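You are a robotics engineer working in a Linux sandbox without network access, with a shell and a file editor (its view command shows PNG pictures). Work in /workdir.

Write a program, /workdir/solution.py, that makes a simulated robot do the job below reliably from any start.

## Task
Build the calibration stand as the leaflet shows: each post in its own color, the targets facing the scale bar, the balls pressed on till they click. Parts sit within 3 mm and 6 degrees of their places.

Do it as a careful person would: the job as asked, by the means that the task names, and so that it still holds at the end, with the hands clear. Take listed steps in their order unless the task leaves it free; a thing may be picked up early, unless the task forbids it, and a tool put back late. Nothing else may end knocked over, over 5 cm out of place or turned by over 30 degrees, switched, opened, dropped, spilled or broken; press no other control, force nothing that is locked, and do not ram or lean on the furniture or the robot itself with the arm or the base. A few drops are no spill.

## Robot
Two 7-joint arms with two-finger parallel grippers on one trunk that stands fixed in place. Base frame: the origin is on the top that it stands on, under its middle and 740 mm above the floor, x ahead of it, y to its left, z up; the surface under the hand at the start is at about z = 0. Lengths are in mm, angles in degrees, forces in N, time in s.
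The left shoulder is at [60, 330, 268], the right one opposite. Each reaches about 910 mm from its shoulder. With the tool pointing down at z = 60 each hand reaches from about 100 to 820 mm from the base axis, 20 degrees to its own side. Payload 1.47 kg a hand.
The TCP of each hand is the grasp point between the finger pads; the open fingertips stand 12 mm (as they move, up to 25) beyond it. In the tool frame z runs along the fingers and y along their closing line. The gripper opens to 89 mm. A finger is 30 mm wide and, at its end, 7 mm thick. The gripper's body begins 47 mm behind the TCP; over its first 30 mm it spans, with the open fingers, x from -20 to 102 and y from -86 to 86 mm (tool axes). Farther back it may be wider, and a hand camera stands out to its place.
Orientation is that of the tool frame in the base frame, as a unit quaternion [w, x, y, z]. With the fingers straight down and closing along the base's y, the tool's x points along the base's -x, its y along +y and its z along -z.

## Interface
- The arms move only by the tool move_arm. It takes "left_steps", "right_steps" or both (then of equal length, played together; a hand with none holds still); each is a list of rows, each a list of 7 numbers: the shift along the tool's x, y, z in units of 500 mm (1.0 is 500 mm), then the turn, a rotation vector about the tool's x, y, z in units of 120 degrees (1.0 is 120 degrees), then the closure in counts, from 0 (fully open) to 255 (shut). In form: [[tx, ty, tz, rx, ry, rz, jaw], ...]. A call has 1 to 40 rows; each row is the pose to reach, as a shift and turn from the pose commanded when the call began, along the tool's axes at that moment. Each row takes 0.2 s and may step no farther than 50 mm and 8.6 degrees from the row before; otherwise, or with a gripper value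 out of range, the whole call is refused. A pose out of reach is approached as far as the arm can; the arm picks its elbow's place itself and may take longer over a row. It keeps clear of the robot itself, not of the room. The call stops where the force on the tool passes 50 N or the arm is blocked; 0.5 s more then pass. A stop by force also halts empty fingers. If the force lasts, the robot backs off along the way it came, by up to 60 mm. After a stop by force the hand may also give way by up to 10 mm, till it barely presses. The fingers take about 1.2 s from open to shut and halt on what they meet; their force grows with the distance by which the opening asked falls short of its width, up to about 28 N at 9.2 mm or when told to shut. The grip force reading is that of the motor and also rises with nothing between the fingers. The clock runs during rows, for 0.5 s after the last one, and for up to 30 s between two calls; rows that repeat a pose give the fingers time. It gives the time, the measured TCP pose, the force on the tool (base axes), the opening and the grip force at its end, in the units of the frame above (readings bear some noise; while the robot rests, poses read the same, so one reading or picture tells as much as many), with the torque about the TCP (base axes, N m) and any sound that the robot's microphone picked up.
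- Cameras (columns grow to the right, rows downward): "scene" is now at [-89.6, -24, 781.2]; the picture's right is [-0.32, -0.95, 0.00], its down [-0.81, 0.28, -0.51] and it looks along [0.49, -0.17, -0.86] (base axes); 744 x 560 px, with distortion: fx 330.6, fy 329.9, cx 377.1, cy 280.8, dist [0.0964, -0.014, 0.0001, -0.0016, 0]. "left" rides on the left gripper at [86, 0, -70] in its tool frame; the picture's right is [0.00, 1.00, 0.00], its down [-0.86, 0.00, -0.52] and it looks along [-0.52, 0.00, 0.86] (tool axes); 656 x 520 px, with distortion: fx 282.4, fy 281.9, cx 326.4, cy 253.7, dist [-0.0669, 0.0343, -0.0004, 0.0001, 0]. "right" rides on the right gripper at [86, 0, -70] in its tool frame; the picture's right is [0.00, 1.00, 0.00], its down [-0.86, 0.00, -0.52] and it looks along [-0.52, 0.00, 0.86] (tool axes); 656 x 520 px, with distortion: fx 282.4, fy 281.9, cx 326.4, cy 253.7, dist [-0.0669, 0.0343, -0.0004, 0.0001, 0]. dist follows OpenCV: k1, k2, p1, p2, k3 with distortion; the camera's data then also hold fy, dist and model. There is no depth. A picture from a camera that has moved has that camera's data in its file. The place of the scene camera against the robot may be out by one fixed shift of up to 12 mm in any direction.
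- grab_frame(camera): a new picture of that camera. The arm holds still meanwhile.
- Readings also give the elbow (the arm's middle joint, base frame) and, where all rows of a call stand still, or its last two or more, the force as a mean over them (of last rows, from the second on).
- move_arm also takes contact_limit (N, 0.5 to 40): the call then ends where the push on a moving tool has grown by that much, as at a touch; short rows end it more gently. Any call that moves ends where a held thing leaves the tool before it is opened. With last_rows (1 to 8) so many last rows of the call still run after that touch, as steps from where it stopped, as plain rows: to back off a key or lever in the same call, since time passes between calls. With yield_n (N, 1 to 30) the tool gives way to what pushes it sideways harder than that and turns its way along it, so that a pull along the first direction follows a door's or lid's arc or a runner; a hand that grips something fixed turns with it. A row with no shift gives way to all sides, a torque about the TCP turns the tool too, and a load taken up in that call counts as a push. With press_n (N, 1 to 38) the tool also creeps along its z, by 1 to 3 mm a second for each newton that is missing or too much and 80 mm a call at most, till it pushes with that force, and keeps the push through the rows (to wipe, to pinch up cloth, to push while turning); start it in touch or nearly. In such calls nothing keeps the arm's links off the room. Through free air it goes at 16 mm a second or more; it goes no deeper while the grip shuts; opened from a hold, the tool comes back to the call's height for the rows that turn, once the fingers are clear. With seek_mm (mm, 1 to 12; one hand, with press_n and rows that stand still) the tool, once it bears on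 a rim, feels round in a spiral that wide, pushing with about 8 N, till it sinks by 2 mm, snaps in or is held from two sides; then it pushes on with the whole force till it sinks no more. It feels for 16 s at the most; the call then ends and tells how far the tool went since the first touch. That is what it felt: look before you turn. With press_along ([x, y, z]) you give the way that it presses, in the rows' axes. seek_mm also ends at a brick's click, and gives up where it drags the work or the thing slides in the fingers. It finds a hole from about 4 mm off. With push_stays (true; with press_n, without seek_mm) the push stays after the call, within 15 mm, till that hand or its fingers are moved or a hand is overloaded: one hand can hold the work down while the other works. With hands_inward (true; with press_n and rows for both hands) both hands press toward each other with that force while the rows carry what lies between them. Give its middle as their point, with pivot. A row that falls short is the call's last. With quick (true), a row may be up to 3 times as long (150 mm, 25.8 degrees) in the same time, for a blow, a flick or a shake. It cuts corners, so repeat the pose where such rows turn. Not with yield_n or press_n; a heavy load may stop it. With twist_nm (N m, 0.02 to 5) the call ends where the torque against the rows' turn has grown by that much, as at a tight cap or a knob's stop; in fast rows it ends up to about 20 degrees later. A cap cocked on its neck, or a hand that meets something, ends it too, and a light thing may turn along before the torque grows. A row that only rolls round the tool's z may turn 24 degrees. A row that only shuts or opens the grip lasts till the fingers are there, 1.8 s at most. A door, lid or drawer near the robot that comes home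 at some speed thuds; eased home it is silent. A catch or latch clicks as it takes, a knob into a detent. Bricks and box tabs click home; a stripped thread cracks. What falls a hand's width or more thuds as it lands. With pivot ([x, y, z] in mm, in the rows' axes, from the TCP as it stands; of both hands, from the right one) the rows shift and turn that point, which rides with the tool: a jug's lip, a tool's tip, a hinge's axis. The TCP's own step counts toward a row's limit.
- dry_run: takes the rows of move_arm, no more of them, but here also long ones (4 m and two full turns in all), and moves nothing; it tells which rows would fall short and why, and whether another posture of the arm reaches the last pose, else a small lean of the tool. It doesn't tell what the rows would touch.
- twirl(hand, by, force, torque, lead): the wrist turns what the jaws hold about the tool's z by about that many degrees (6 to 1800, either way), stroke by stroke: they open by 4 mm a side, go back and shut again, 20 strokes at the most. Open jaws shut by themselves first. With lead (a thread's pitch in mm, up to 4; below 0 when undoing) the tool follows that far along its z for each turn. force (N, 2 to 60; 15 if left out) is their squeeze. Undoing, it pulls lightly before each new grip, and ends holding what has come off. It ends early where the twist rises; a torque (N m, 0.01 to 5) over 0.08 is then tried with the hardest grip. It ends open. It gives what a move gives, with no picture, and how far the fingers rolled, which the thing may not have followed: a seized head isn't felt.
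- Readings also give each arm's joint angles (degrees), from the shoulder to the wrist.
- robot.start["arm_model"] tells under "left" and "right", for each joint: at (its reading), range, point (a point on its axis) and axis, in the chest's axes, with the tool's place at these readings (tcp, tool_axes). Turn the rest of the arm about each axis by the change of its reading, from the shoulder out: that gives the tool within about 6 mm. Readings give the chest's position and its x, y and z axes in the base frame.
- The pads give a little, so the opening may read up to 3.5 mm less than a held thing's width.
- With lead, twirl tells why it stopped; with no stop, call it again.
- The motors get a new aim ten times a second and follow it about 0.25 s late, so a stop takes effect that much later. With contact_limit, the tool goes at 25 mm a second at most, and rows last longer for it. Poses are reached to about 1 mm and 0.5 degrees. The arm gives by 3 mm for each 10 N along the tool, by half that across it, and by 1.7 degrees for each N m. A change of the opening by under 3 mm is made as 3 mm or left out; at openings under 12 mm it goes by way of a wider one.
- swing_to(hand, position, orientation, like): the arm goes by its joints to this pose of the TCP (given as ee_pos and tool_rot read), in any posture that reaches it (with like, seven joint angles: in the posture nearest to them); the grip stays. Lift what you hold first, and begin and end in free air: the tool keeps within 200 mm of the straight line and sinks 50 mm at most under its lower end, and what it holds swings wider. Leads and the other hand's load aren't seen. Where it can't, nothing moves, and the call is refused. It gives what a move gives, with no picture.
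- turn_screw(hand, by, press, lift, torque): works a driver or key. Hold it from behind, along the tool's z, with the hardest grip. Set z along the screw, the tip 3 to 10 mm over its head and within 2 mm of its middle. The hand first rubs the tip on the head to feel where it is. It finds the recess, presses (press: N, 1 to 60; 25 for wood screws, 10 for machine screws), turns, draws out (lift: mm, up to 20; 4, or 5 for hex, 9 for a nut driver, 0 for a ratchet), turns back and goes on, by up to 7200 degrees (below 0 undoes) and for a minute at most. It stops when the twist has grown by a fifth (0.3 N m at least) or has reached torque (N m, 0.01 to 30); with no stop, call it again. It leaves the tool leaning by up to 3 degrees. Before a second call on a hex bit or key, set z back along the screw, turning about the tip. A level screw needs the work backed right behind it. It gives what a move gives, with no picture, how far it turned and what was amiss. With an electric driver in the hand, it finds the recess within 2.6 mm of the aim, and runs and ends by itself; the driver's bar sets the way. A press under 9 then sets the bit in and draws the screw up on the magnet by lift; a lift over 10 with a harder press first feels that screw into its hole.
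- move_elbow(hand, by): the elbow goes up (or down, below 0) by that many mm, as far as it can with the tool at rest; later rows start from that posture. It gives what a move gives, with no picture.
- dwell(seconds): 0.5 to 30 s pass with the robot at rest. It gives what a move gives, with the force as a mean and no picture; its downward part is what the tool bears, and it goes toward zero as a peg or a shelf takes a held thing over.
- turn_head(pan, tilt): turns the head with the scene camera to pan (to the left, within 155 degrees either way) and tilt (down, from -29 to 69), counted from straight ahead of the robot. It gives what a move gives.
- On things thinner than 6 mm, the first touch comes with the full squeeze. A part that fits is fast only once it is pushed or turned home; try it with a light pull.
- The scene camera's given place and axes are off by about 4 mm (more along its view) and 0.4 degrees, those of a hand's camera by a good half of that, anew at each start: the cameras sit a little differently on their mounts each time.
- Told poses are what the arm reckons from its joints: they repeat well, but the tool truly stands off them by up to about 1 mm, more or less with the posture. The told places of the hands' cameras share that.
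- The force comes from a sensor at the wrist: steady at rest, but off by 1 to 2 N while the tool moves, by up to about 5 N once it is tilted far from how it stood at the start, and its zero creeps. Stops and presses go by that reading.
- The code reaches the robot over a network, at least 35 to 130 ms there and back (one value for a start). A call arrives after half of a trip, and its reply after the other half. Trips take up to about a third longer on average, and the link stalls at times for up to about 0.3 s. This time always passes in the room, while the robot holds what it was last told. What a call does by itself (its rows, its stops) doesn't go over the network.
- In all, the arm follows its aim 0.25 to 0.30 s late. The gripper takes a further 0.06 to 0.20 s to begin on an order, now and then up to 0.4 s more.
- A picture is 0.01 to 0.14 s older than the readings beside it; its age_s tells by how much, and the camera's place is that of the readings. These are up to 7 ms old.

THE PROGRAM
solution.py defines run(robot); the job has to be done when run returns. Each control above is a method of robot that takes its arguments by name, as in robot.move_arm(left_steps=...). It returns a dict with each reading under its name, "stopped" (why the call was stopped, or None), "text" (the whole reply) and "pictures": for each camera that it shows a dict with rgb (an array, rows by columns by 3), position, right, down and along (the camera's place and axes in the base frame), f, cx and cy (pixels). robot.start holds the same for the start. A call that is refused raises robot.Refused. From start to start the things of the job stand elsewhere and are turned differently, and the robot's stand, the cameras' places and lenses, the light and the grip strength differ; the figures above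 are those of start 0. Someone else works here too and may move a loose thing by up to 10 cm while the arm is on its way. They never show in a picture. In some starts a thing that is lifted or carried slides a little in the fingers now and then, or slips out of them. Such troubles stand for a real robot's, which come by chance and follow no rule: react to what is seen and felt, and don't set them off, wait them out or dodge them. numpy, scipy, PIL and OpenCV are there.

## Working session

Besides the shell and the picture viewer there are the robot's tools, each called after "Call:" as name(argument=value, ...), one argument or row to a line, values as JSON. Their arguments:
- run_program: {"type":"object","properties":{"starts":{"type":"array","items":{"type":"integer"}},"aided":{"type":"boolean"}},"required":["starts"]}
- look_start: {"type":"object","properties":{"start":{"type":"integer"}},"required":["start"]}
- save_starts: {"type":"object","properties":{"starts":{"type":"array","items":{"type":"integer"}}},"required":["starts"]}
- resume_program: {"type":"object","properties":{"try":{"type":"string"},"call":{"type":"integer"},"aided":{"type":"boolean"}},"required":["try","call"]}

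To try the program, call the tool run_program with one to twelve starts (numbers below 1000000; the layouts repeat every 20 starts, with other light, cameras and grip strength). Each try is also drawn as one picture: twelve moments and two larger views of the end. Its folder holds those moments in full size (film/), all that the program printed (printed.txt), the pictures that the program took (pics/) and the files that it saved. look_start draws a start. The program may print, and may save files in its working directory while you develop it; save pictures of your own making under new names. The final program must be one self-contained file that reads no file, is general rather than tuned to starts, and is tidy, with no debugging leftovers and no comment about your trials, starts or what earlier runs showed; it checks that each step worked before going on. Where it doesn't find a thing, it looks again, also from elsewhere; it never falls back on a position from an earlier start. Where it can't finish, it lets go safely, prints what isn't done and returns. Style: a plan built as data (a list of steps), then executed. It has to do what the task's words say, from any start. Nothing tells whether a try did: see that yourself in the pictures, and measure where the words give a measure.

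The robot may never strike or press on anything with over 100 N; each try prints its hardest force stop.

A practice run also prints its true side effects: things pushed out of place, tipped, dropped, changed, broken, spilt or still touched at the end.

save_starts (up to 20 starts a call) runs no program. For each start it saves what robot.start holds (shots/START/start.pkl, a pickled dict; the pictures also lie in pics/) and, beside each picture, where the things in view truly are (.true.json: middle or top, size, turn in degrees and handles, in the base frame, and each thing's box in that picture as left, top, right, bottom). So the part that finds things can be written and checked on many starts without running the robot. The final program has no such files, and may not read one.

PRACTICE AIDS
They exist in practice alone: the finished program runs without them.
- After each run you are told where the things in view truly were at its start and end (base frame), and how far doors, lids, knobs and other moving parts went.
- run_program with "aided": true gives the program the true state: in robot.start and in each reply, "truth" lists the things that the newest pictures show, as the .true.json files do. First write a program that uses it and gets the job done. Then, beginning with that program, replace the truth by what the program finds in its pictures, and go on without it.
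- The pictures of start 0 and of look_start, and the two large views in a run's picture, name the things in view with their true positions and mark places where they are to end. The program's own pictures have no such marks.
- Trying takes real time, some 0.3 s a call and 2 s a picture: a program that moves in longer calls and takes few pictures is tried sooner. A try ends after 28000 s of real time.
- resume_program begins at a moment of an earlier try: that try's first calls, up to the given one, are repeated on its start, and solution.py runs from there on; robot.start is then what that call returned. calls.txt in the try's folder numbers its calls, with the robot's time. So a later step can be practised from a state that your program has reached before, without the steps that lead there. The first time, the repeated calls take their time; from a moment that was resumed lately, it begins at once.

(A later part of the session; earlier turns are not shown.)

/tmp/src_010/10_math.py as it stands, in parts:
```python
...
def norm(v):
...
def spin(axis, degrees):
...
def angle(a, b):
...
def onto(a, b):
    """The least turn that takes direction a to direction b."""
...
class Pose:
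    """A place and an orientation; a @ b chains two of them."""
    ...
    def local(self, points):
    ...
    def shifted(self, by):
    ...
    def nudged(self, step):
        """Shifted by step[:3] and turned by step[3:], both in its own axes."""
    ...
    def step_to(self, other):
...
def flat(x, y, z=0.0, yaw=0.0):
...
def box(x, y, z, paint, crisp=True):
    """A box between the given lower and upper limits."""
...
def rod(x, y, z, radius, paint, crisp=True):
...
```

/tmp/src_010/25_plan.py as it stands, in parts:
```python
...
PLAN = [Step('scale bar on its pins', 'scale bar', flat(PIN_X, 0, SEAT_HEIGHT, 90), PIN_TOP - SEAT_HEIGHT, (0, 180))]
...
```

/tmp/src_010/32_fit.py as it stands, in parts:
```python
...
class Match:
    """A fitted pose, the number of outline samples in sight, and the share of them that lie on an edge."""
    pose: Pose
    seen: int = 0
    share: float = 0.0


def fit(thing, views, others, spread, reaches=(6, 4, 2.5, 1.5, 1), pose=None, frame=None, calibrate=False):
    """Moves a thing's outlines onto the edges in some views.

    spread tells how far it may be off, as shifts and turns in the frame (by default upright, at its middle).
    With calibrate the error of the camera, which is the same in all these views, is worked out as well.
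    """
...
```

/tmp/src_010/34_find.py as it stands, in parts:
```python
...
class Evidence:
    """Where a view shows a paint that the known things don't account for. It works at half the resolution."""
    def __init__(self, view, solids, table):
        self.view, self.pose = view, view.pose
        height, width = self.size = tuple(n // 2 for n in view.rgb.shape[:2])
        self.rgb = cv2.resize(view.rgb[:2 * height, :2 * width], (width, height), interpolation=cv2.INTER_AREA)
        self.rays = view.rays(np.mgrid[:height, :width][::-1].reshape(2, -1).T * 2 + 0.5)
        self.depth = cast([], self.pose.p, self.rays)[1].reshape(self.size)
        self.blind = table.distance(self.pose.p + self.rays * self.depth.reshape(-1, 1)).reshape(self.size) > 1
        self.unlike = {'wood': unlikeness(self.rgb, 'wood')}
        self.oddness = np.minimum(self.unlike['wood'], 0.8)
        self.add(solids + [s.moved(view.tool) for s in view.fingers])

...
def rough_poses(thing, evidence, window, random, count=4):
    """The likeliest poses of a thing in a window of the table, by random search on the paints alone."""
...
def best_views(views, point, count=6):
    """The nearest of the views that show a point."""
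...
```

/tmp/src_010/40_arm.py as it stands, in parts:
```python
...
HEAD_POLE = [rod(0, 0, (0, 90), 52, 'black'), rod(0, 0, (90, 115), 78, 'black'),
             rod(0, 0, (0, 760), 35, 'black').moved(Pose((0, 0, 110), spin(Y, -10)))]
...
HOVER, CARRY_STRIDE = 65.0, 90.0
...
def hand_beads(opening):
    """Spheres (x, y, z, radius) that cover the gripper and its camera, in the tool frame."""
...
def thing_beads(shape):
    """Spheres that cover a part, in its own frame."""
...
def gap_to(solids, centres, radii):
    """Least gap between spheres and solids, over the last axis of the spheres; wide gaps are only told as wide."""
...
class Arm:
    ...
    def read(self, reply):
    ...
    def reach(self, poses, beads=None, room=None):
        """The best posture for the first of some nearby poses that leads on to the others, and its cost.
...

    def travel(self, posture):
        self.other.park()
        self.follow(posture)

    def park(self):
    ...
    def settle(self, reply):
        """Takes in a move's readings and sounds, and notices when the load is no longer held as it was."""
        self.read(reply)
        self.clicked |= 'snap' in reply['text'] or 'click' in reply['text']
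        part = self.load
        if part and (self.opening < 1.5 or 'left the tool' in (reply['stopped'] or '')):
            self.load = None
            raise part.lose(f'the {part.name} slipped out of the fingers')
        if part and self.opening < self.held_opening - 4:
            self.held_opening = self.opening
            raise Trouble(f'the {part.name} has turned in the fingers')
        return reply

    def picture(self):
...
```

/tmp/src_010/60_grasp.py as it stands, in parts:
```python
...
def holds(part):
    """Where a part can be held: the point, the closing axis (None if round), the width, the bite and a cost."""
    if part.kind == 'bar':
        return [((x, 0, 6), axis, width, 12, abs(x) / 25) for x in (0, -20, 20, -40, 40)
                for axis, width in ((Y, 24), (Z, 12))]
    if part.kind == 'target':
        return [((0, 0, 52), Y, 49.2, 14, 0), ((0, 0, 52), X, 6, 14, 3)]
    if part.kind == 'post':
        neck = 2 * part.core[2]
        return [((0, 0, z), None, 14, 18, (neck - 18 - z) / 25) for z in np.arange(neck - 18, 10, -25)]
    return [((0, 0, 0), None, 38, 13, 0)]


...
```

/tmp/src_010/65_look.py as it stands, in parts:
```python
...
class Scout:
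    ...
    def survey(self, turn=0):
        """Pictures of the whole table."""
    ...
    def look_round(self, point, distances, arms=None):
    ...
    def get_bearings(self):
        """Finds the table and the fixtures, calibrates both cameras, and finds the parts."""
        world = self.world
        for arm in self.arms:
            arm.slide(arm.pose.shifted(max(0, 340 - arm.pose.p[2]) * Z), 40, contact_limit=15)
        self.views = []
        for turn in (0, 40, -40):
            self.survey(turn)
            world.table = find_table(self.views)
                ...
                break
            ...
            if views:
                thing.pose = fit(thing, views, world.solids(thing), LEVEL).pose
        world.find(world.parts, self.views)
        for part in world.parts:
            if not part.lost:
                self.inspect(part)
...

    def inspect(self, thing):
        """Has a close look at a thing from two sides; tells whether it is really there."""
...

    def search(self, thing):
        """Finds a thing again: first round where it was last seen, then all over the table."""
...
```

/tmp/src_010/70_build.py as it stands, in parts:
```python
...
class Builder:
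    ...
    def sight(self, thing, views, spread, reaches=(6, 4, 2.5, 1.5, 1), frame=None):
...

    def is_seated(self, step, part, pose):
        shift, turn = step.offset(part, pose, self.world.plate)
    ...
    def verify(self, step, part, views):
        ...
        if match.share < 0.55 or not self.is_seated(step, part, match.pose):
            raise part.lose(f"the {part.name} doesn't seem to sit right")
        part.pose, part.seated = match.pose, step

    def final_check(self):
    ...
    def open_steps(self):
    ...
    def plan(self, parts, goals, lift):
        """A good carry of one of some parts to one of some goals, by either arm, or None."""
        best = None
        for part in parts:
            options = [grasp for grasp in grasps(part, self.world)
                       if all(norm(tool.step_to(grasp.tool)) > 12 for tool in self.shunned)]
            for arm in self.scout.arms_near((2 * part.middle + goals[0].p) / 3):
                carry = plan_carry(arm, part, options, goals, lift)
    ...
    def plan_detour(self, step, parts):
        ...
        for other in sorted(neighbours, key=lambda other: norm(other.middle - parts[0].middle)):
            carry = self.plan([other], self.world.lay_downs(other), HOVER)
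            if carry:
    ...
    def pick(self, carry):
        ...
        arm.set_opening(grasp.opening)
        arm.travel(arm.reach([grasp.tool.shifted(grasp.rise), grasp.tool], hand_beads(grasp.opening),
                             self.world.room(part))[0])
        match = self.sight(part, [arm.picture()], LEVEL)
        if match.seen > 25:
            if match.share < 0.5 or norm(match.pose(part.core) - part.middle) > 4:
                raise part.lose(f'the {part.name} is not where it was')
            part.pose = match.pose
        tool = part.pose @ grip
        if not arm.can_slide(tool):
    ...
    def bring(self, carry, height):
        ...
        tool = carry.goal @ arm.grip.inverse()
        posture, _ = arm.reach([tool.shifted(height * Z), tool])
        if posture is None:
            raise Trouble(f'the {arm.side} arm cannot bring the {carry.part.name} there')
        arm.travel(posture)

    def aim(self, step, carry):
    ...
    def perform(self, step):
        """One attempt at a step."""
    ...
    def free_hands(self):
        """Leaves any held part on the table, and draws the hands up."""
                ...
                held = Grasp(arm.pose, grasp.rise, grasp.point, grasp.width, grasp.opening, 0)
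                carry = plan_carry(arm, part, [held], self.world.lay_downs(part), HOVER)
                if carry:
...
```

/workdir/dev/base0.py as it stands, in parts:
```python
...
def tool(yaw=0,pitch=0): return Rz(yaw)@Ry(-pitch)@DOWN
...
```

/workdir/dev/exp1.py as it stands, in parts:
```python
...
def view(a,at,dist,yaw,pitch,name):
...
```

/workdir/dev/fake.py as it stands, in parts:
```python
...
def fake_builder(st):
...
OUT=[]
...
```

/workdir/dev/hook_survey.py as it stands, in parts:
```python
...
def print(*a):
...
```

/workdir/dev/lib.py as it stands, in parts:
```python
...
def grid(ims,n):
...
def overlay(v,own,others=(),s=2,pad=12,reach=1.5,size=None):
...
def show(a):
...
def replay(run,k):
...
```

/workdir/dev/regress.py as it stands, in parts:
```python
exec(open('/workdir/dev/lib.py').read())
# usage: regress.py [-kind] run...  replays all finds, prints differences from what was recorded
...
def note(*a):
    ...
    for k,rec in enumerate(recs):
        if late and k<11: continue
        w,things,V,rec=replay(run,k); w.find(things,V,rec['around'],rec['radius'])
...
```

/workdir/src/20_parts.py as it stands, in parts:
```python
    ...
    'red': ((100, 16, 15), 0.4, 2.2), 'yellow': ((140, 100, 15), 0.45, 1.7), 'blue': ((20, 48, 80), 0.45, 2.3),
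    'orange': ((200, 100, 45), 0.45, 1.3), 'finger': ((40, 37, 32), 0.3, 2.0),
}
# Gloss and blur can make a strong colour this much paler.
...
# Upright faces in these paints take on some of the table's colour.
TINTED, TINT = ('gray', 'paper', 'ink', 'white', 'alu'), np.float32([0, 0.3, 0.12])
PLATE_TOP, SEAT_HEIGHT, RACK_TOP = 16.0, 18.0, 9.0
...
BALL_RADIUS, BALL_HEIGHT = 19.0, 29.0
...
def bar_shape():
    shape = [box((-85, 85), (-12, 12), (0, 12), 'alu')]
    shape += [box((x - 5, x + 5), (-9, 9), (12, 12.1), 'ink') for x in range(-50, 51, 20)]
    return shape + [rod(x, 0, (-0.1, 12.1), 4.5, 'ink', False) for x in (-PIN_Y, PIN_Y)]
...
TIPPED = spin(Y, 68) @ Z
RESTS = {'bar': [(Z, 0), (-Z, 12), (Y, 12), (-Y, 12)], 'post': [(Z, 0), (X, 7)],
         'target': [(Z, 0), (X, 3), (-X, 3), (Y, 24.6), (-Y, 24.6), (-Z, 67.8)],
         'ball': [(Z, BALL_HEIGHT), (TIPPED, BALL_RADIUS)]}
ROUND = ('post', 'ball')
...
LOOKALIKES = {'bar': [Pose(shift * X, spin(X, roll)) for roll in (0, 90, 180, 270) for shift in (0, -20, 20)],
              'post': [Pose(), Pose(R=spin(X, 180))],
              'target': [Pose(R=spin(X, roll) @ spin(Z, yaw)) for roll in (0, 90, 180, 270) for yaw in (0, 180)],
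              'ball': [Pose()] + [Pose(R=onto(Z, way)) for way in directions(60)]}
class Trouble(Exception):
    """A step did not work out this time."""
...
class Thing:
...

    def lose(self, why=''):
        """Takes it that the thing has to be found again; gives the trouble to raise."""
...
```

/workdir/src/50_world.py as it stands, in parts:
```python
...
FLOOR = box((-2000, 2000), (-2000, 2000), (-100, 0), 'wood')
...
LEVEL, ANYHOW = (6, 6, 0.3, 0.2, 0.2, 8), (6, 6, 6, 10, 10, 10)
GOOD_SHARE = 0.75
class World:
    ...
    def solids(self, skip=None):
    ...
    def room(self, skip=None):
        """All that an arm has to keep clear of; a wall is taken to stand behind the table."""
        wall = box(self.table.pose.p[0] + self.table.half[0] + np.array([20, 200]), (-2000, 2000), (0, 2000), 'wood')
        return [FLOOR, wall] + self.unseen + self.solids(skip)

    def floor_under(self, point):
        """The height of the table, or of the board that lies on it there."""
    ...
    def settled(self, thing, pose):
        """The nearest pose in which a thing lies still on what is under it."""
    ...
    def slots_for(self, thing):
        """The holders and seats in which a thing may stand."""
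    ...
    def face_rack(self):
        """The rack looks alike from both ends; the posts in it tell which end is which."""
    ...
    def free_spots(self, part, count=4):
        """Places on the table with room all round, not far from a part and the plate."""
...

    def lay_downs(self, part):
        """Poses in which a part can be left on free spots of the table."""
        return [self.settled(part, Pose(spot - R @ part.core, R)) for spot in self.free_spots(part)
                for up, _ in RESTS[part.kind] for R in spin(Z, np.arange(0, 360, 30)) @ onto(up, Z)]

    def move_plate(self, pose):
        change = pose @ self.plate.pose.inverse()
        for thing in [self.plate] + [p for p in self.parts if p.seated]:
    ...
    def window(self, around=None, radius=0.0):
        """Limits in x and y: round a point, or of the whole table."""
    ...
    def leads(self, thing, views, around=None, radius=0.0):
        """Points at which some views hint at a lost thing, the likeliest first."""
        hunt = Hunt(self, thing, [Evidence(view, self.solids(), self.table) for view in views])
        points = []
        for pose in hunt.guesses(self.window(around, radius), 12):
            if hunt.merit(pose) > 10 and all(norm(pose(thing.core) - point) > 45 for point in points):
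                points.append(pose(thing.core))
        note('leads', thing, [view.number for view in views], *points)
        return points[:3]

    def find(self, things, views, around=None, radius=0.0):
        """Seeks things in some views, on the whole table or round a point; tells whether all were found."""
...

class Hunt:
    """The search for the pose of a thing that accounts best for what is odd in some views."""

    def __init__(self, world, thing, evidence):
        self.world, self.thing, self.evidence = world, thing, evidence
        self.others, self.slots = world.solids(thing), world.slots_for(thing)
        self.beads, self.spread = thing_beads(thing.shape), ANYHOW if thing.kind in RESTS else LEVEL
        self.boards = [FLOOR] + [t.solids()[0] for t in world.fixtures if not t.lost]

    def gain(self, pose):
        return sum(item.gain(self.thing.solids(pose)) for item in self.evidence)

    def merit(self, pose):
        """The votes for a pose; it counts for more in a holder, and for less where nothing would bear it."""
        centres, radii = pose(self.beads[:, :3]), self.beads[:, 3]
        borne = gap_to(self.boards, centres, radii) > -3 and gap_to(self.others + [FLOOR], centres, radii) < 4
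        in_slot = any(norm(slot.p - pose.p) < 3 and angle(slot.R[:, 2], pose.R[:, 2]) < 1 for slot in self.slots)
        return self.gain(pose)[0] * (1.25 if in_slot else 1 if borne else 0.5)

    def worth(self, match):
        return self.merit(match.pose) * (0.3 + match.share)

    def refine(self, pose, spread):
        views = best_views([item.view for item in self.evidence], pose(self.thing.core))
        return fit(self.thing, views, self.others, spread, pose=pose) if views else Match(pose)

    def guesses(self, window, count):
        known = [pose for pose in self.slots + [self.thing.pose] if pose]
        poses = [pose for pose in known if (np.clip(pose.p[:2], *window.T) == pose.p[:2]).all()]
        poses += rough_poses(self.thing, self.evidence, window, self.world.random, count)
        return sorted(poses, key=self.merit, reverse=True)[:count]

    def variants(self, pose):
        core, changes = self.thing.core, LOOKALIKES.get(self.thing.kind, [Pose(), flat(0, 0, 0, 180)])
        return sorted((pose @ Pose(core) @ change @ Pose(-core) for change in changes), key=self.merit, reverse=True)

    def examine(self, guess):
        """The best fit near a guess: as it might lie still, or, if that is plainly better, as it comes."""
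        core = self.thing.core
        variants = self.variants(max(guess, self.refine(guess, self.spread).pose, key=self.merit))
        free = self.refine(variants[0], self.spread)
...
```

```bash
cd /workdir && export OMP_NUM_THREADS=1 OPENBLAS_NUM_THREADS=1 && cat > /tmp/t.py <<'E'
exec(open('/workdir/dev/lib.py').read())
VERBOSE=True; ims=[]
for run,k in (('010_start26',10),('010_start21',2),('010_start21',11),('010_start29',2)):
    w,things,V,rec=replay(run,k); t=things[0]; print(run,k,'was',[r and show(Pose(*r)) for r in rec['result']],'before',show(t.pose))
    w.find(things,V,rec['around'],rec['radius'])
    ev=[Evidence(v,w.solids(t),w.table) for v in V]; h=Hunt(w,t,ev)
    for p in h.variants(t.pose)[:4]: print('     var',show(p),h.gain(p),round(h.merit(p)))
    ims+=[overlay(v,t.solids(),w.solids(t),size=450,pad=10) for v in V[:2]]
cv2.imwrite('v/a.png',grid(ims,4))
E
python3 /tmp/t.py; grep -n -A12 "^find 1 " runs/010_start21/log.txt | grep -i "scale" | head -4 | cut -c1-170
```

```text
010_start26 10 was ['[309.8 295.5   8.9] z[-0. -0.  1.] yaw-0.9'] before [310.1 295.5   8.9] z[ 0. -0.  1.] yaw0.6
  level/free [310.2 295.7   8.9] z[-0. -0.  1.] yaw178.4 seen 160 share 0.80 383 | [310.  294.4   6.5] z[0.01 0.04 1.  ] yaw178.2 seen 151 share 0.84 316
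  candidate target [310.2 295.7   8.9] z[-0. -0.  1.] yaw178.4 seen 160 share 0.80 278 0.78
found target [310.2 295.7   8.9] z[-0. -0.  1.] yaw178.4 seen 160 share 0.80
     var [310.2 295.7   8.9] z[-0. -0.  1.] yaw178.4 [278.37 353.94] 348
     var [310.2 295.7   8.9] z[-0. -0.  1.] yaw-1.6 [257.5  347.11] 322
     var [308.9 252.8  51.9] z[0.03 1.   0.  ] yaw178.4 [222.83 370.86] 111
     var [311.4 338.7  51.9] z[-0.03 -1.   -0.  ] yaw178.4 [193.79 399.9 ] 97
010_start21 2 was [None] before [ 172.1 -349.2   11.9] z[-0. -0. -1.] yaw89.1
  level/free [ 172.  -332.2   -0.2] z[-0.  0.  1.] yaw89.2 seen 788 share 0.85 1516 | [ 167.9 -329.4   14.8] z[ 0.56 -0.01 -0.83] yaw89.0 seen 440 share 0.74 1728
  candidate scale bar [ 167.9 -329.4   14.8] z[ 0.56 -0.01 -0.83] yaw89.0 seen 440 share 0.74 1657 0.75
  level/free [ 171.5 -364.3   12. ] z[-0.  0. -1.] yaw61.3 seen 466 share 0.15 -1066 | [ 157.4 -400.9    0.9] z[ 0.6  0.1 -0.8] yaw75.6 seen 208 share 0.46 328
  candidate scale bar [ 157.4 -400.9    0.9] z[ 0.6  0.1 -0.8] yaw75.6 seen 208 share 0.46 868 0.64
  level/free [ 166.7 -330.8   12. ] z[-0. -0. -1.] yaw88.9 seen 400 share 0.38 544 | [ 172.  -332.1   -0.6] z[-0.02  0.    1.  ] yaw89.2 seen 707 share 0.85 1528
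  candidate scale bar [ 172.  -332.1   -0.6] z[-0.02  0.    1.  ] yaw89.2 seen 707 share 0.85 1327 0.36
found scale bar [ 167.9 -329.4   14.8] z[ 0.56 -0.01 -0.83] yaw89.0 seen 440 share 0.74
     var [ 167.9 -329.4   14.8] z[ 0.56 -0.01 -0.83] yaw89.0 [1656.9  2218.33] 1657
     var [ 174.7 -329.5    4.9] z[-0.56  0.01  0.83] yaw89.0 [1477.81 2205.65] 1478
     var [ 168.3 -309.4   14.8] z[ 0.56 -0.01 -0.83] yaw89.0 [1158.01 1978.95] 1158
     var [ 167.5 -349.4   14.7] z[ 0.56 -0.01 -0.83] yaw89.0 [1141.98 2551.05] 1142
010_start21 11 was ['[ 180.5 -328.3   12. ] z[-1.    0.02 -0.  ] yaw89.1'] before [ 172.1 -349.2   11.9] z[-0. -0. -1.] yaw89.1
  level/free [ 172.3 -332.4   -0.1] z[-0.  0.  1.] yaw89.1 seen 506 share 0.84 1383 | [ 167.9 -333.2   13.9] z[ 0.63 -0.02 -0.78] yaw89.3 seen 290 share 0.89 663
  candidate scale bar [ 172.3 -332.4   -0.1] z[-0.  0.  1.] yaw89.1 seen 506 share 0.84 1218 0.72
found scale bar [ 172.3 -332.4   -0.1] z[-0.  0.  1.] yaw89.1 seen 506 share 0.84
     var [ 172.3 -332.4   -0.1] z[-0.  0.  1.] yaw89.1 [1217.9  1697.07] 1218
     var [ 172.3 -332.4   11.9] z[ 0. -0. -1.] yaw89.1 [1057.39 1576.43] 1057
     var [ 172.  -352.4   -0.1] z[-0.  0.  1.] yaw89.1 [ 769.97 1697.43] 770
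     var [ 172.6 -312.4   -0.1] z[-0.  0.  1.] yaw89.1 [ 746.8  1747.86] 747
010_start29 2 was ['[  94.5 -158.8   -0. ] z[ 0. -0.  1.] yaw-79.8'] before [  93.5 -159.6    3.3] z[-0.48 -0.09  0.87] yaw99.7
  level/free [  94.5 -158.8   -0. ] z[ 0. -0.  1.] yaw-79.8 seen 800 share 0.96 3220 | [  94.5 -158.9   -0. ] z[0.01 0.   1.  ] yaw-79.8 seen 765 share 0.97 3236
  candidate scale bar [  94.5 -158.8   -0. ] z[ 0. -0.  1.] yaw-79.8 seen 800 share 0.96 2550 0.59
found scale bar [  94.5 -158.8   -0. ] z[ 0. -0.  1.] yaw-79.8 seen 800 share 0.96
     var [  94.5 -158.8   -0. ] z[ 0. -0.  1.] yaw-79.8 [2550.37 4343.51] 2550
     var [  98.  -178.5   -0. ] z[ 0. -0.  1.] yaw-79.8 [1593.23 3764.2 ] 1593
     var [  94.5 -158.8   12. ] z[-0.  0. -1.] yaw-79.8 [1251.7  4219.97] 1252
     var [  90.9 -139.1    0. ] z[ 0. -0.  1.] yaw-79.8 [ 962.3 5099.4] 962
49:find 1 scale bar [7, 10, 13, 16, 21, 24, 27, 30, 33, 36, 39, 42, 49, 52, 55, 58] None 0.0 
50-  candidate scale bar [ 172.1 -349.2   11.9] z[-0. -0. -1.] yaw89.1 seen 492 share 0.75 1813 0.51 level/free [1911.  908.] 
```

View /workdir/v/a.png

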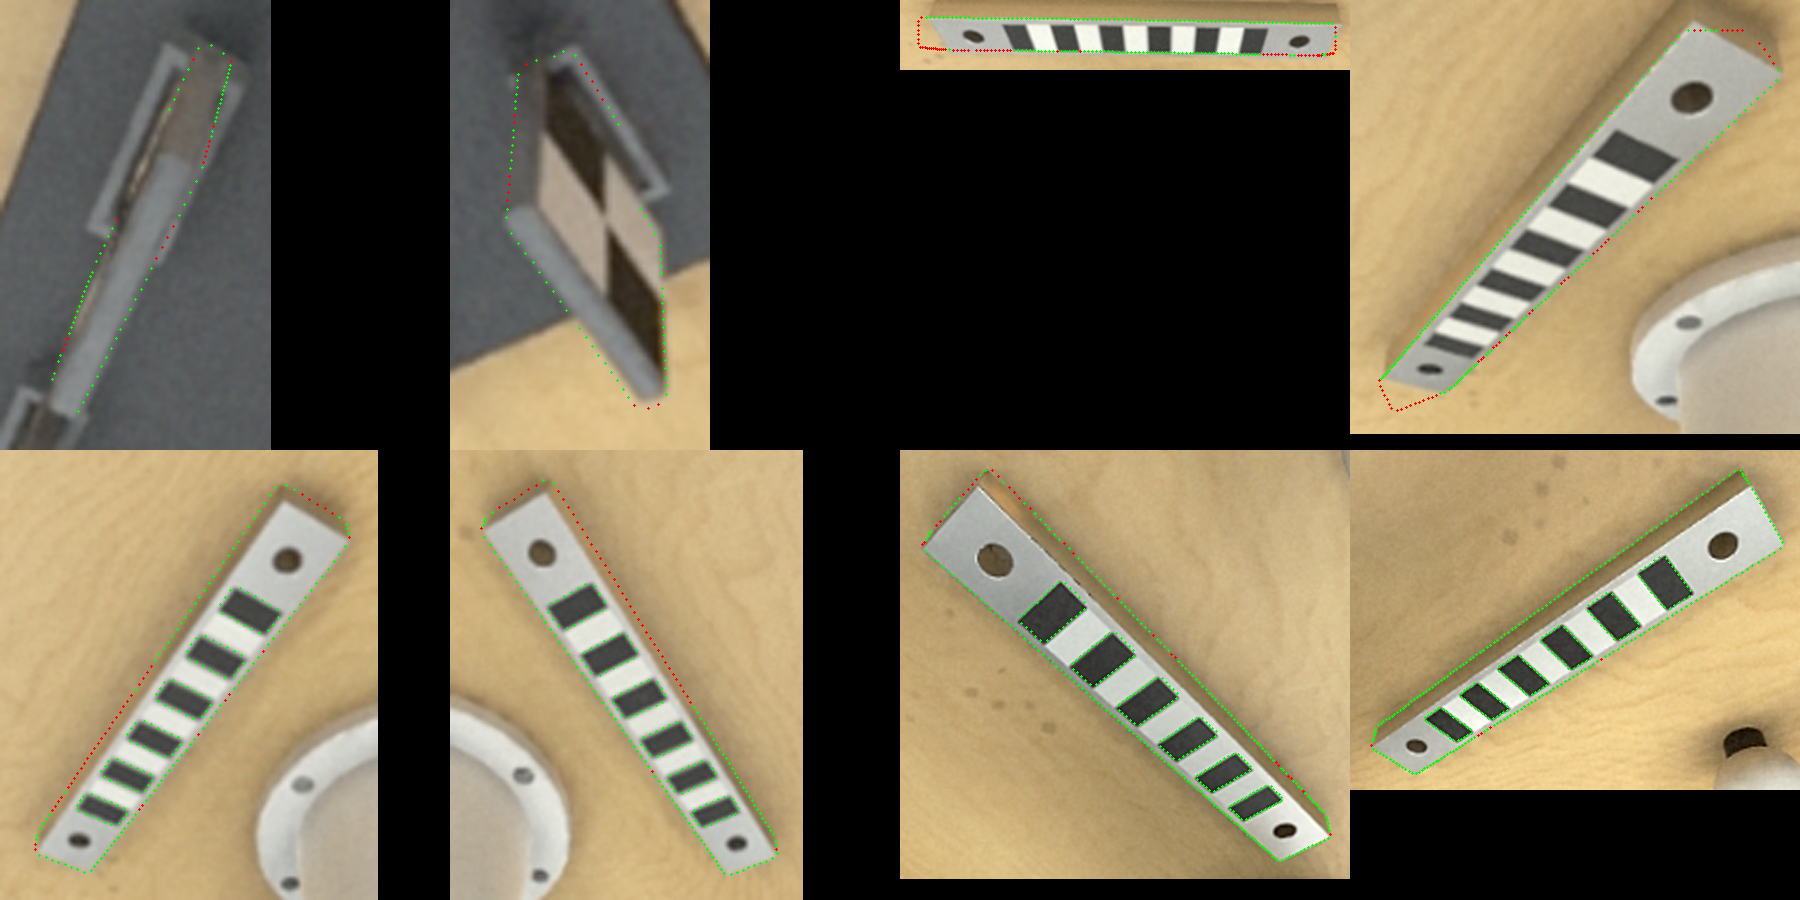

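```bash
cd /workdir && export OMP_NUM_THREADS=1 OPENBLAS_NUM_THREADS=1 && python3 - <<'E'
p='/workdir/src/32_fit.py'; s=open(p).read()
s=s.replace("""    share: float = 0.0

""","""    share: float = 0.0

    @property
    def support(self):
        \"\"\"How many more samples lie on an edge than off.\"\"\"
        return self.seen * (2 * self.share - 1)

""",1)
open(p,'w').write(s)
p='/workdir/src/34_find.py'; s=open(p).read()
s=s.replace("self.oddness = np.minimum(self.unlike['wood'], 0.8)","self.oddness = np.minimum(self.unlike['wood'], 0.6)")
open(p,'w').write(s)
p='/workdir/src/20_parts.py'; s=open(p).read()
s=s.replace("""box((x - 5, x + 5), (-9, 9), (12, 12.1), 'ink')""","""box((x - 5, x + 5), (-9, 9), (12, 12.1), 'stripe')""")
s=s.replace("""'finger': ((40, 37, 32), 0.3, 2.0),
""","""'finger': ((40, 37, 32), 0.3, 2.0), 'stripe': ((50, 49, 47), 0.3, 1.6),
""")
s=s.replace("('gray', 'paper', 'ink', 'white', 'alu')","('gray', 'paper', 'ink', 'white', 'alu', 'stripe')")
s=s.replace("""    def lose(self, why=''):""","""    def lookalikes(self, pose):
        changes = LOOKALIKES.get(self.kind, [Pose(), flat(0, 0, 0, 180)])
        return [pose @ Pose(self.core) @ change @ Pose(-self.core) for change in changes]

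    def lose(self, why=''):""")
open(p,'w').write(s)
p='/workdir/src/50_world.py'; s=open(p).read()
i=s.index("class Hunt:")
s=s[:i]+'''class Hunt:
    """The search for the pose of a thing that accounts best for what is odd in some views."""

    def __init__(self, world, thing, evidence):
        self.world, self.thing, self.evidence = world, thing, evidence
        self.others, self.slots, self.loose = world.solids(thing), world.slots_for(thing), thing.kind in RESTS
        self.boards = [FLOOR] + [t.solids()[0] for t in world.fixtures if not t.lost]

    def gain(self, pose):
        return sum(item.gain(self.thing.solids(pose)) for item in self.evidence)

    def plausibility(self, pose):
        """High in a holder; lower lying still, leaning, and lowest where nothing would bear it."""
        if any(norm(slot.p - pose.p) < 3 and angle(slot.R[:, 2], pose.R[:, 2]) < 1 for slot in self.slots):
            return 1.2
        if not self.loose:
            return 1.0
        beads = thing_beads(self.thing.shape)
        centres, radii = pose(beads[:, :3]), beads[:, 3]
        if gap_to(self.boards, centres, radii) < -3:
            return 0.5
        if norm(pose.step_to(self.world.settled(self.thing, pose))) < 2:
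            return 1.0
        return 0.88 if gap_to(self.others, centres, radii) < 4 else 0.7

    def merit(self, pose):
        return self.gain(pose)[0] * self.plausibility(pose)

    def worth(self, match):
        return (self.gain(match.pose)[0] + 2 * match.support) * self.plausibility(match.pose)

    def refine(self, poses, spread, count=1):
        """The best of the fits from the likeliest few of some poses."""
        matches = []
        for pose in sorted(poses, key=self.merit, reverse=True)[:count]:
            views = best_views([item.view for item in self.evidence], pose(self.thing.core))
            matches.append(fit(self.thing, views, self.others, spread, pose=pose) if views else Match(pose))
        return max(matches, key=self.worth)

    def guesses(self, window, count):
        known = [pose for pose in self.slots + [self.thing.pose] if pose]
        poses = [pose for pose in known if (np.clip(pose.p[:2], *window.T) == pose.p[:2]).all()]
        poses += rough_poses(self.thing, self.evidence, window, self.world.random, count)
        return sorted(poses, key=self.merit, reverse=True)[:count]

    def examine(self, guess):
        """The best fit near a guess, whether the thing stands in a holder, lies still, or leans."""
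        thing = self.thing
        if not self.loose:
            return self.refine(thing.lookalikes(guess), LEVEL, 2)
        guess = max(guess, self.refine([guess], ANYHOW).pose, key=self.merit)
        free = self.refine(thing.lookalikes(guess), ANYHOW, 2)
        near = [slot for slot in self.slots if norm(slot(thing.core) - free.pose(thing.core)) < 25]
        resting = [self.world.settled(thing, pose) for pose in thing.lookalikes(free.pose)]
        best = max(free, self.refine(near + resting, LEVEL, 3), key=self.worth)
        for _ in range(10):
            if best.share > GOOD_SHARE or best.seen < 20:
                break
            jogs = self.world.random.normal(size=(12, 6)) * ANYHOW
            trial = max((best.pose @ Pose(thing.core).nudged(jog) @ Pose(-thing.core) for jog in jogs), key=self.merit)
            best = max(best, self.refine(thing.lookalikes(trial), ANYHOW), key=self.worth)
        return best

    def best_match(self, window):
        matches = []
        for _ in range(2):
            for guess in self.guesses(window, 4):
                if self.merit(guess) <= 0:
                    break
                match = self.examine(guess)
                balance, total = self.gain(match.pose)
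                note('  candidate', self.thing, match, round(balance), round(balance / (total + 1), 2), self.plausibility(match.pose))
                if match.share > 0.45 and match.seen > 20 and balance > 30 and match.share + balance / total > 0.85:
                    matches.append(match)
                    if match.share > GOOD_SHARE and self.plausibility(match.pose) > 0.8:
                        return max(matches, key=self.worth)
        return max(matches, key=self.worth, default=None)
'''
open(p,'w').write(s)
p='/workdir/dev/regress.py'; s=open(p).read()
s=s.replace("if late and k<11: continue","if late and k<11 or k>13 and '25' in run and not late: continue")
open(p,'w').write(s)
E
(python3 dev/regress.py 010_start25 010_start21 010_start22 010_start23 > /tmp/r1.txt 2>&1 &  python3 dev/regress.py 010_start26 010_start27 010_start28 010_start29 > /tmp/r2.txt 2>&1; wait); cat /tmp/r1.txt /tmp/r2.txt
```

```text
010_start25 78s sca88/59 bal93/97 bal92/99 bal90/97 red88/68 yel98/85 blu94/69 tar82/67 tar92/91
     0:case NEW [ 699.6 -609.4    0. ] z[0. 0. 1.] yaw9.0 0.50
     11:target NEW [351.4 359.1  14.6] z[ 0.02 -0.97  0.25] yaw0.8 0.91
     12:target NEW [347.9 357.4  18.3] z[ 0.03 -0.97  0.24] yaw1.6 0.94
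     13:target NEW [347.8 357.7  18.7] z[ 0.03 -0.97  0.23] yaw1.7 0.90
010_start21 61s sca85/36 bal93/100 bal95/99 bal97/96 red92/71 yel94/82 blu91/71 tar86/77 tar93/94 sca86/44
     0:case d10 a0 [ 695.8 -596.5    0. ] z[-0. -0.  1.] yaw-173.1 0.52
     1:scale bar d17 a180 [ 172.4 -332.    -0.1] z[-0.  0.  1.] yaw89.1 0.92
     2:scale bar NEW [ 172.  -332.2   -0.2] z[-0.  0.  1.] yaw89.2 0.85
     11:scale bar d8 a88 [ 172.5 -332.4   -0.4] z[-0.03  0.    1.  ] yaw89.1 0.84
010_start22 74s sca85/66 bal92/87 bal93/99 bal94/95 red92/68 yel99/81 blu95/67 tar84/96 tar93/90
010_start23 73s sca86/64 bal99/99 bal93/93 bal96/76 red89/74 yel98/82 blu94/73 tar95/89 tar93/92
     1:scale bar d0 a180 [ 172.3 -519.    -0.1] z[-0. -0.  1.] yaw13.9 0.94
010_start26 76s sca81/61 bal98/97 bal90/99 bal96/99 red78/63 yel92/79 blu85/68 tar84/87 tar86/73
     0:case d8 a0 [ 703.8 -559.1   -0. ] z[0. 0. 1.] yaw-171.3 0.50
     1:scale bar d0 a180 [ 417.5 -392.3   -0. ] z[ 0. -0.  1.] yaw-94.1 0.96
     1:target d2 a1 [310.  295.4   6.8] z[-0.    0.01  1.  ] yaw0.5 0.91
     6:red post d3 a6 [382.6 249.6   9.9] z[-0.04  0.09  1.  ] yaw-0.0 0.78
010_start27 85s sca78/70 bal89/99 bal90/97 bal93/94 red84/69 yel92/79 blu83/59 tar84/90 tar88/95
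     0:rack d8 a0 [346.8 354.5  -0.2] z[-0.  0.  1.] yaw179.8 0.79
     0:case NEW [ 695.2 -457.    -0. ] z[ 0. -0.  1.] yaw-175.7 0.45
     1:scale bar d0 a180 [ 252.  -195.9    0.4] z[-0.  0.  1.] yaw41.7 0.93
     1:red post d3 a0 [381.2 355.5   8.3] z[ 0.   -0.01  1.  ] yaw-48.8 0.77
     1:blue post d11 a0 [381.5 415.3  20.4] z[ 0. -0.  1.] yaw124.6 0.72
010_start28 95s sca95/63 bal96/100 bal98/96 bal99/83 red96/75 yel99/90 blu96/70 tar88/86 tar92/93 sca86/64 tar96/92
     0:case d6 a0 [ 697.3 -511.5   -0. ] z[ 0. -0.  1.] yaw8.8 0.48
     0:lens d9 a0 [686.8 621.5  -0.1] z[-0.  0.  1.] yaw-1.8 0.86
010_start29 69s sca96/59 bal94/97 bal95/90 bal91/98 red90/76 yel90/84 blu84/64 tar82/93 tar87/96 blu97/90
     0:case d13 a0 [ 598.6 -502.1    0. ] z[0. 0. 1.] yaw-173.2 0.54
     0:lens d9 a0 [597.2 631.   -0. ] z[ 0. -0.  1.] yaw4.4 0.64
     1:scale bar d4 a28 [  94.5 -158.9    0.7] z[-0.02 -0.    1.  ] yaw100.4 0.96
```

```bash
cd /workdir && export OMP_NUM_THREADS=1 OPENBLAS_NUM_THREADS=1 && cat > /tmp/t.py <<'E'
exec(open('/workdir/dev/lib.py').read())
VERBOSE=True; ims=[]
_r=Hunt.refine
def refine(s,*a):
    m=_r(s,*a); print('     ',a[1][2],show(m),s.gain(m.pose),s.plausibility(m.pose),round(s.worth(m))); return m
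Hunt.refine=refine
for run,k in (('010_start26',6),):
    w,things,V,rec=replay(run,k); t=things[0]; print(run,k,'was',[r and show(Pose(*r)) for r in rec['result']],'before',show(t.pose), [s.p for s in w.slots_for(t)][:4])
    w.find(things,V,rec['around'],rec['radius'])
    ims+=[overlay(v,t.solids(),w.solids(t),size=350,pad=10) for v in V[:3]]
cv2.imwrite('v/a.png',grid(ims,4))
E
python3 /tmp/t.py
```

```text
010_start26 6 was ['[379.8 255.3   9. ] z[0. 0. 1.] yaw-0.1'] before [379.9 255.    9. ] z[ 0. -0.  1.] yaw-0.1 [array([360.  ,  84.71,  18.32]), array([310.35, 194.53,   8.52]), array([380.61, 314.37,   8.84]), array([310.48, 254.53,   8.62])]
      6 [382.6 249.6   9.9] z[-0.04  0.09  1.  ] yaw-0.0 seen 136 share 0.78 [248.79 395.67] 0.88 353
      6 [382.6 249.6   9.9] z[-0.04  0.09  1.  ] yaw-0.0 seen 136 share 0.78 [248.79 395.67] 0.88 353
      0.3 [382.3 251.    9. ] z[0. 0. 1.] yaw-0.1 seen 138 share 0.70 [216.64 402.67] 1.0 329
  candidate red post [382.6 249.6   9.9] z[-0.04  0.09  1.  ] yaw-0.0 seen 136 share 0.78 249 0.63 0.88
found red post [382.6 249.6   9.9] z[-0.04  0.09  1.  ] yaw-0.0 seen 136 share 0.78
```

View /workdir/v/a.png

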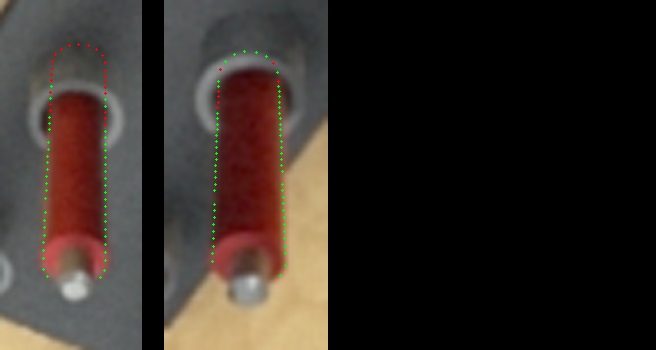

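```bash
cd /workdir && export OMP_NUM_THREADS=1 OPENBLAS_NUM_THREADS=1 && python3 - <<'E'
p='/workdir/src/50_world.py'; s=open(p).read()
s=s.replace('''        """All that an arm has to keep clear of; a wall is taken to stand behind the table."""
''','''        """All that an arm has to keep clear of: lost things where they were last, and a wall behind the table."""
''')
s=s.replace("""        return [FLOOR, wall] + self.unseen + self.solids(skip)
""","""        return [FLOOR, wall] + self.unseen + [s for t in self.things if t.pose and t is not skip for s in t.solids()]
""")
s=s.replace('''        """Points at which some views hint at a lost thing, the likeliest first."""
        hunt = Hunt(self, thing, [Evidence(view, self.solids(), self.table) for view in views])
        points = []
        for pose in hunt.guesses(self.window(around, radius), 12):
            if hunt.merit(pose) > 10 and all(norm(pose(thing.core) - point) > 45 for point in points):
                points.append(pose(thing.core))
        note('leads', thing, [view.number for view in views], *points)
        return points[:3]
''','''        """Poses in which some views hint at a lost thing, the likeliest first."""
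        hunt = Hunt(self, thing, [Evidence(view, self.solids(), self.table) for view in views])
        poses = [pose for pose in hunt.guesses(self.window(around, radius), 12) if hunt.merit(pose) > 15]
        note('leads', thing, [view.number for view in views], *[(pose(thing.core).round(), round(hunt.merit(pose))) for pose in poses[:6]])
        return poses
''')
open(p,'w').write(s)
p='/workdir/src/65_look.py'; s=open(p).read()
s=s.replace("""        world.find(world.parts, self.views)
        for part""","""        world.find(world.parts, self.views)
        world.face_rack()
        for part""")
i=s.index("    def search(self, thing):")
s=s[:i]+'''    def leads(self, thing):
        """Hints at a lost thing: first from round where it was last seen, then from all over the table."""
        world = self.world
        last = thing.pose or (thing.kind in ('post', 'target') and world.rack.pose)
        if last:
            point = np.r_[last(thing.core)[:2], 20]
            yield world.leads(thing, self.look_round(point, (300, 300)), point, 260)
        for turn in (0, 40, -40):
            views = self.survey(turn)
            yield world.leads(thing, self.views[-2 * len(views):])

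    def search(self, thing):
        """Finds a thing again, by a close look at each of the likeliest places."""
        last = thing.pose
        for poses in self.leads(thing):
            tried = []
            for pose in poses:
                if len(tried) < 2 and all(norm(pose(thing.core) - point) > 40 for point in tried):
                    thing.pose = pose
                    tried.append(thing.middle)
                    if self.inspect(thing):
                        return
            thing.pose = last
        raise Trouble(f'the {thing.name} is nowhere to be seen')
'''
open(p,'w').write(s)
p='/workdir/src/40_arm.py'; s=open(p).read()
s=s.replace("""            self.load = None
            raise part.lose(f'the {part.name} slipped""","""            self.load, part.pose = None, self.world.settled(part, part.pose)
            raise part.lose(f'the {part.name} slipped""")
open(p,'w').write(s)
p='/workdir/src/70_build.py'; s=open(p).read()
s=s.replace("""    def is_seated(self""","""    def check_facing(self, part, match, views):
        \"\"\"Makes sure that the pattern on a part is on the side where it is taken to be.\"\"\"
        for pose in [] if part.kind in ROUND else part.lookalikes(match.pose)[1:]:
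            twin = fit(part, views, self.world.solids(part), np.ones(6), (1.5, 1), pose)
            if twin.support > 1.15 * abs(match.support) + 25:
                raise part.lose(f'the {part.name} faces another way')

    def is_seated(self""")
s=s.replace("""            raise part.lose(f"the {part.name} doesn't seem to sit right")
""","""            raise part.lose(f"the {part.name} doesn't seem to sit right")
        self.check_facing(part, match, views)
""")
s=s.replace("""        arm.travel(arm.reach([grasp.tool.shifted(grasp.rise), grasp.tool], hand_beads(grasp.opening),
                             self.world.room(part))[0])
        match = self.sight(part, [arm.picture()], LEVEL)
""","""        arm.travel(arm.reach([grasp.tool.shifted(grasp.rise), grasp.tool], hand_beads(grasp.opening),
                             self.world.room(part))[0])
        views = [arm.picture()]
        match = self.sight(part, views, LEVEL)
""")
s=s.replace("""                raise part.lose(f'the {part.name} is not where it was')
""","""                raise part.lose(f'the {part.name} is not where it was')
            self.check_facing(part, match, views)
""")
s=s.replace("""        posture, _ = arm.reach([tool.shifted(height * Z), tool])
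        if posture is None:
            raise Trouble(f'the {arm.side} arm cannot bring the {carry.part.name} there')
        arm.travel(posture)
""","""        arm.travel(arm.reach([tool.shifted(height * Z), tool])[0])
""")
open(p,'w').write(s)
p='/workdir/src/40_arm.py'; s=open(p).read()
s=s.replace("""    def travel(self, posture):
""","""    def travel(self, posture):
        if posture is None:
            raise Trouble(f'the {self.side} arm cannot get there')
""")
open(p,'w').write(s)
E
grep -n -B22 -A3 "fingers missed" runs/010_start28/log.txt | grep -v "dwell\|swing" | cut -c1-200 | tail -14; grep -n -A25 "fingers missed" runs/010_start28/log.txt | grep  "candidate\|carry" | cut -c1-170
```

```text
89-find 9 target [79, 33] [309.58 264.98  51.72] 40 
90-  candidate target [310.5 264.1   8.4] z[ 0. -0.  1.] yaw2.0 seen 139 share 0.89 780 0.69 level/free [1162. 1244.] 
91-find 10 target [82, 79] [310.04 344.23  51.83] 40 
92-  candidate target [310.2 345.2   8.5] z[-0. -0.  1.] yaw-0.2 seen 114 share 0.92 325 0.7 level/free [496. 415.] 
93-carry scale bar on its pins left [ 118.6 -176.4   29.3] z[ 0.   -0.21 -0.98] yaw90.4 [276.9  56.4  47.2] z[ 0.    0.21 -0.98] yaw-90.0 4.9 
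94- [83] t182 move_ l  [410.1, 356.4, 213.5] F [-0.3, -0.7, -0.6] op 39.6   
97- [87] picture left 
98-sight scale bar #87 [ 118.5 -170.1   -0.5] z[-0. -0.  1.] yaw90.4 seen 472 share 0.97   moved [-0.1 -0.2 -0.3] [ 0. -0.  0.]
99- [89] t190 move_ l {'contact_limit': 12} [118.4, -176.2, 74.7] F [-0.2, -0.2, -0.2] op 39.6   
100- [90] t193 move_ l {'contact_limit': 8} [118.3, -176.4, 28.5] F [-0.1, -0.3, -0.4] op 39.6   
101- [91] t195 move_ l  [118.3, -176.4, 28.5] F [0.0, -0.3, -0.3] op 0.0   
102:TROUBLE the fingers missed the scale bar 
103- [92] t196 move_ l  [118.3, -176.4, 28.4] F [0.1, -0.4, -0.3] op 10.0   
104- [93] t200 move_ l {'contact_limit': 15} [118.2, -169.5, 93.8] F [0.1, -0.3, -0.4] op 10.0   
113-  candidate scale bar [  47.7 -156.5   -0.1] z[-0. -0.  1.] yaw88.8 seen 433 share 0.82 903 0.59 level/free [1011.  530.] 
121-  candidate scale bar [  47.8 -156.6   -0.1] z[0. 0. 1.] yaw89.1 seen 816 share 0.81 2450 0.57 level/free [2717. 2904.] 
122-carry scale bar on its pins left [  48.1 -136.6   26.6] z[-0.  0. -1.] yaw-90.9 [276.9  69.8  44.5] z[ 0.  0. -1.] yaw-90.0 5.5 
```

```bash
cd /workdir && export OMP_NUM_THREADS=1 OPENBLAS_NUM_THREADS=1 && python3 - <<'E'
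p='/workdir/src/20_parts.py'; s=open(p).read()
s=s.replace("""RESTS = {'bar': [(Z, 0), (-Z, 12), (Y, 12), (-Y, 12)], 'post': [(Z, 0), (X, 7)],
         'target': [(Z, 0), (X, 3), (-X, 3), (Y, 24.6), (-Y, 24.6), (-Z, 67.8)],
         'ball': [(Z, BALL_HEIGHT), (TIPPED, BALL_RADIUS)]}""","""RESTS = {'bar': [(Z, 0), (-Z, 12), (Y, 12), (-Y, 12), (X, 85), (-X, 85)],
         'target': [(-X, 3), (X, 3), (Z, 0), (Y, 24.6), (-Y, 24.6), (-Z, 67.8)],
         'post': [(X, 7), (Z, 0)], 'ball': [(Z, BALL_HEIGHT), (TIPPED, BALL_RADIUS)]}""")
open(p,'w').write(s)
p='/workdir/src/60_grasp.py'; s=open(p).read()
s=s.replace("for x in (0, -20, 20, -40, 40)","for x in (0, -20, 20, -40, 40, -60, 60)")
open(p,'w').write(s)
p='/workdir/src/50_world.py'; s=open(p).read()
s=s.replace('''    def lay_downs(self, part):
        """Poses in which a part can be left on free spots of the table."""
        return [self.settled(part, Pose(spot - R @ part.core, R)) for spot in self.free_spots(part)
                for up, _ in RESTS[part.kind] for R in spin(Z, np.arange(0, 360, 30)) @ onto(up, Z)]
''','''    def lay_downs(self, part):
        """For each way in which a part can rest, its poses on free spots of the table."""
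        spots = self.free_spots(part)
        return [[Pose([*(spot - R @ part.core)[:2], height], R)
                 for spot in spots for R in spin(Z, np.arange(0, 360, 30)) @ onto(up, Z)]
                for up, height in RESTS[part.kind]]
''')
open(p,'w').write(s)
p='/workdir/src/70_build.py'; s=open(p).read()
s=s.replace("""        for part in parts:
            goals = self.world.lay_downs(part)
            for _ in range(12):
""","""        for part, goals in ((part, goals) for part in parts for goals in self.world.lay_downs(part)):
            for _ in range(5):
""")
s=s.replace("self.plan([other], self.world.lay_downs(other), HOVER)","self.plan([other], sum(self.world.lay_downs(other), []), HOVER)")
s=s.replace("[held], self.world.lay_downs(part), HOVER)","[held], sum(self.world.lay_downs(part), []), HOVER)")
open(p,'w').write(s)
E
cat > dev/fall.py <<'E'
# usage: fall.py first count [kind]   planning from random fallen poses
import sys; A=sys.argv[1:]; sys.argv=['x']
exec(open('/workdir/dev/fake.py').read())
def scene(seed,kind=None):
    rnd=np.random.default_rng(seed); b=fake_builder(int(rnd.integers(20))); w=b.world
    ks=[i for i,s in enumerate(PLAN) if not kind or kind in s.part]; k=rnd.choice(ks)
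    for s in PLAN[:k]:
        p=next(p for p in w.parts if p.name==s.part and not p.seated); p.pose,p.seated=s.goals(w.plate)[0],s
    step=PLAN[k]; part=next(p for p in w.parts if p.name==step.part and not p.seated); beads=thing_beads(part.shape); others=w.solids(part)+HEAD_POLE+[rod(60,y,(0,300),62,'white') for y in(-330,330)]
    rests={'bar':[0,0,1,2,3],'target':[0,0,0,1,1,1,3,4,5],'post':[0],'ball':[1]}[part.kind]; r=rnd.choice(rests); lean=rnd.random()<.3 and part.kind!='ball'
    while True:
        xy=part.middle+(step.goals(w.plate)[0].p-part.middle)*rnd.random()+rnd.normal(size=3)*(90 if part.kind=='ball' else 50)
        R=spin(Z,rnd.uniform(0,360))@onto(RESTS[part.kind][r][0],Z)
        if lean: R=spin(spin(Z,rnd.uniform(0,360))@X,rnd.uniform(5,40))@R
        p=Pose(xy-R@part.core,R); c=p(beads[:,:3]); p=p.shifted((-(c[:,2]-beads[:,3]).min())*Z)
        fl=w.floor_under(p(part.core))
        if not lean or rnd.random()<.5: p=p.shifted(fl*Z)
        c=p(beads[:,:3]); g=gap_to(others,c,beads[:,3])
        if lean:
            hi=c[:,2]-beads[:,3]>c[:,2].min()-beads[:,3].max()+4
            if g>-.5 and gap_to(others,c[hi],beads[hi,3])<1 and w.floor_under(c[c[:,2].argmin()])>(c[:,2]-beads[:,3]).min()-1: break
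        elif g>-.5: break
    part.pose=p; return b,step,part,r,lean
if A:
  for seed in range(int(A[0]),int(A[0])+int(A[1])):
    b,step,part,r,lean=scene(seed,A[2] if len(A)>2 else None); OUT.clear(); t=time.time(); at=b.world.plate.pose.local(part.middle).round(); why=''
    for n in range(5):
        try:
            b.perform(step)
            for p in b.world.parts: p.lost=False
            if step not in b.open_steps(): break
        except Trouble as e:
            why+=str(e)+'; '
            for p in b.world.parts: p.lost=False
            if 'no way to take' in why: break
            b.free_hands()
    ok=step not in b.open_steps()
    if not ok or len(OUT)>1 or why: print(seed,'ok ' if ok else 'BAD',part.name,'rest',r,'lean'*lean,at,*OUT,why,f'{time.time()-t:.0f}s',flush=True)
E
(timeout 560 python3 dev/fall.py 0 60 > /tmp/r1.txt 2>&1 & timeout 560 python3 dev/fall.py 100 60 > /tmp/r2.txt 2>&1; wait); cat /tmp/r1.txt /tmp/r2.txt
```

```text
Traceback (most recent call last):
  File "/workdir/dev/fall.py", line 26, in <module>
    b,step,part,r,lean=scene(seed,A[2] if len(A)>2 else None); OUT.clear(); t=time.time(); at=b.world.plate.pose.local(part.middle).round(); why=''
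                       ~~~~~^^^^^^^^^^^^^^^^^^^^^^^^^^^^^^^^^
  File "/workdir/dev/fall.py", line 21, in scene
    if g>-.5 and gap_to(others,c[hi],beads[hi,3])<1 and w.floor_under(c[c[:,2].argmin()])>(c[:,2]-beads[:,3]).min()-1: break
                 ~~~~~~^^^^^^^^^^^^^^^^^^^^^^^^^^
  File "/workdir/src/40_arm.py", line 56, in gap_to
    low, high, reach = cloud.min(1), cloud.max(1), radii.max() + 65
                       ~~~~~~~~~^^^
ValueError: zero-size array to reduction operation minimum which has no identity
101 BAD ball rest 1  [ 89. -75.  19.] there is no way to take the ball;  1s
Traceback (most recent call last):
  File "/workdir/dev/fall.py", line 29, in <module>
    b.perform(step)
    ~~~~~~~~~^^^^^^
  File "/workdir/src/70_build.py", line 248, in perform
    self.pick(carry)
    ~~~~~~~~~^^^^^^^
  File "<string>", line 35, in pick
  File "/workdir/src/70_build.py", line 124, in pick
    self.check_facing(part, match, views)
    ~~~~~~~~~~~~~~~~~^^^^^^^^^^^^^^^^^^^^
  File "/workdir/src/70_build.py", line 31, in check_facing
    twin = fit(part, views, self.world.solids(part), np.ones(6), (1.5, 1), pose)
  File "/workdir/src/32_fit.py", line 83, in fit
    found = find_edges(view, thing.solids(moved @ inside), others, reach)
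  File "/workdir/src/32_fit.py", line 15, in find_edges
    scale = view.focal[0] / norm(own[0].pose.p - eye)
            ^^^^^^^^^^
AttributeError: 'Pic' object has no attribute 'focal'
```

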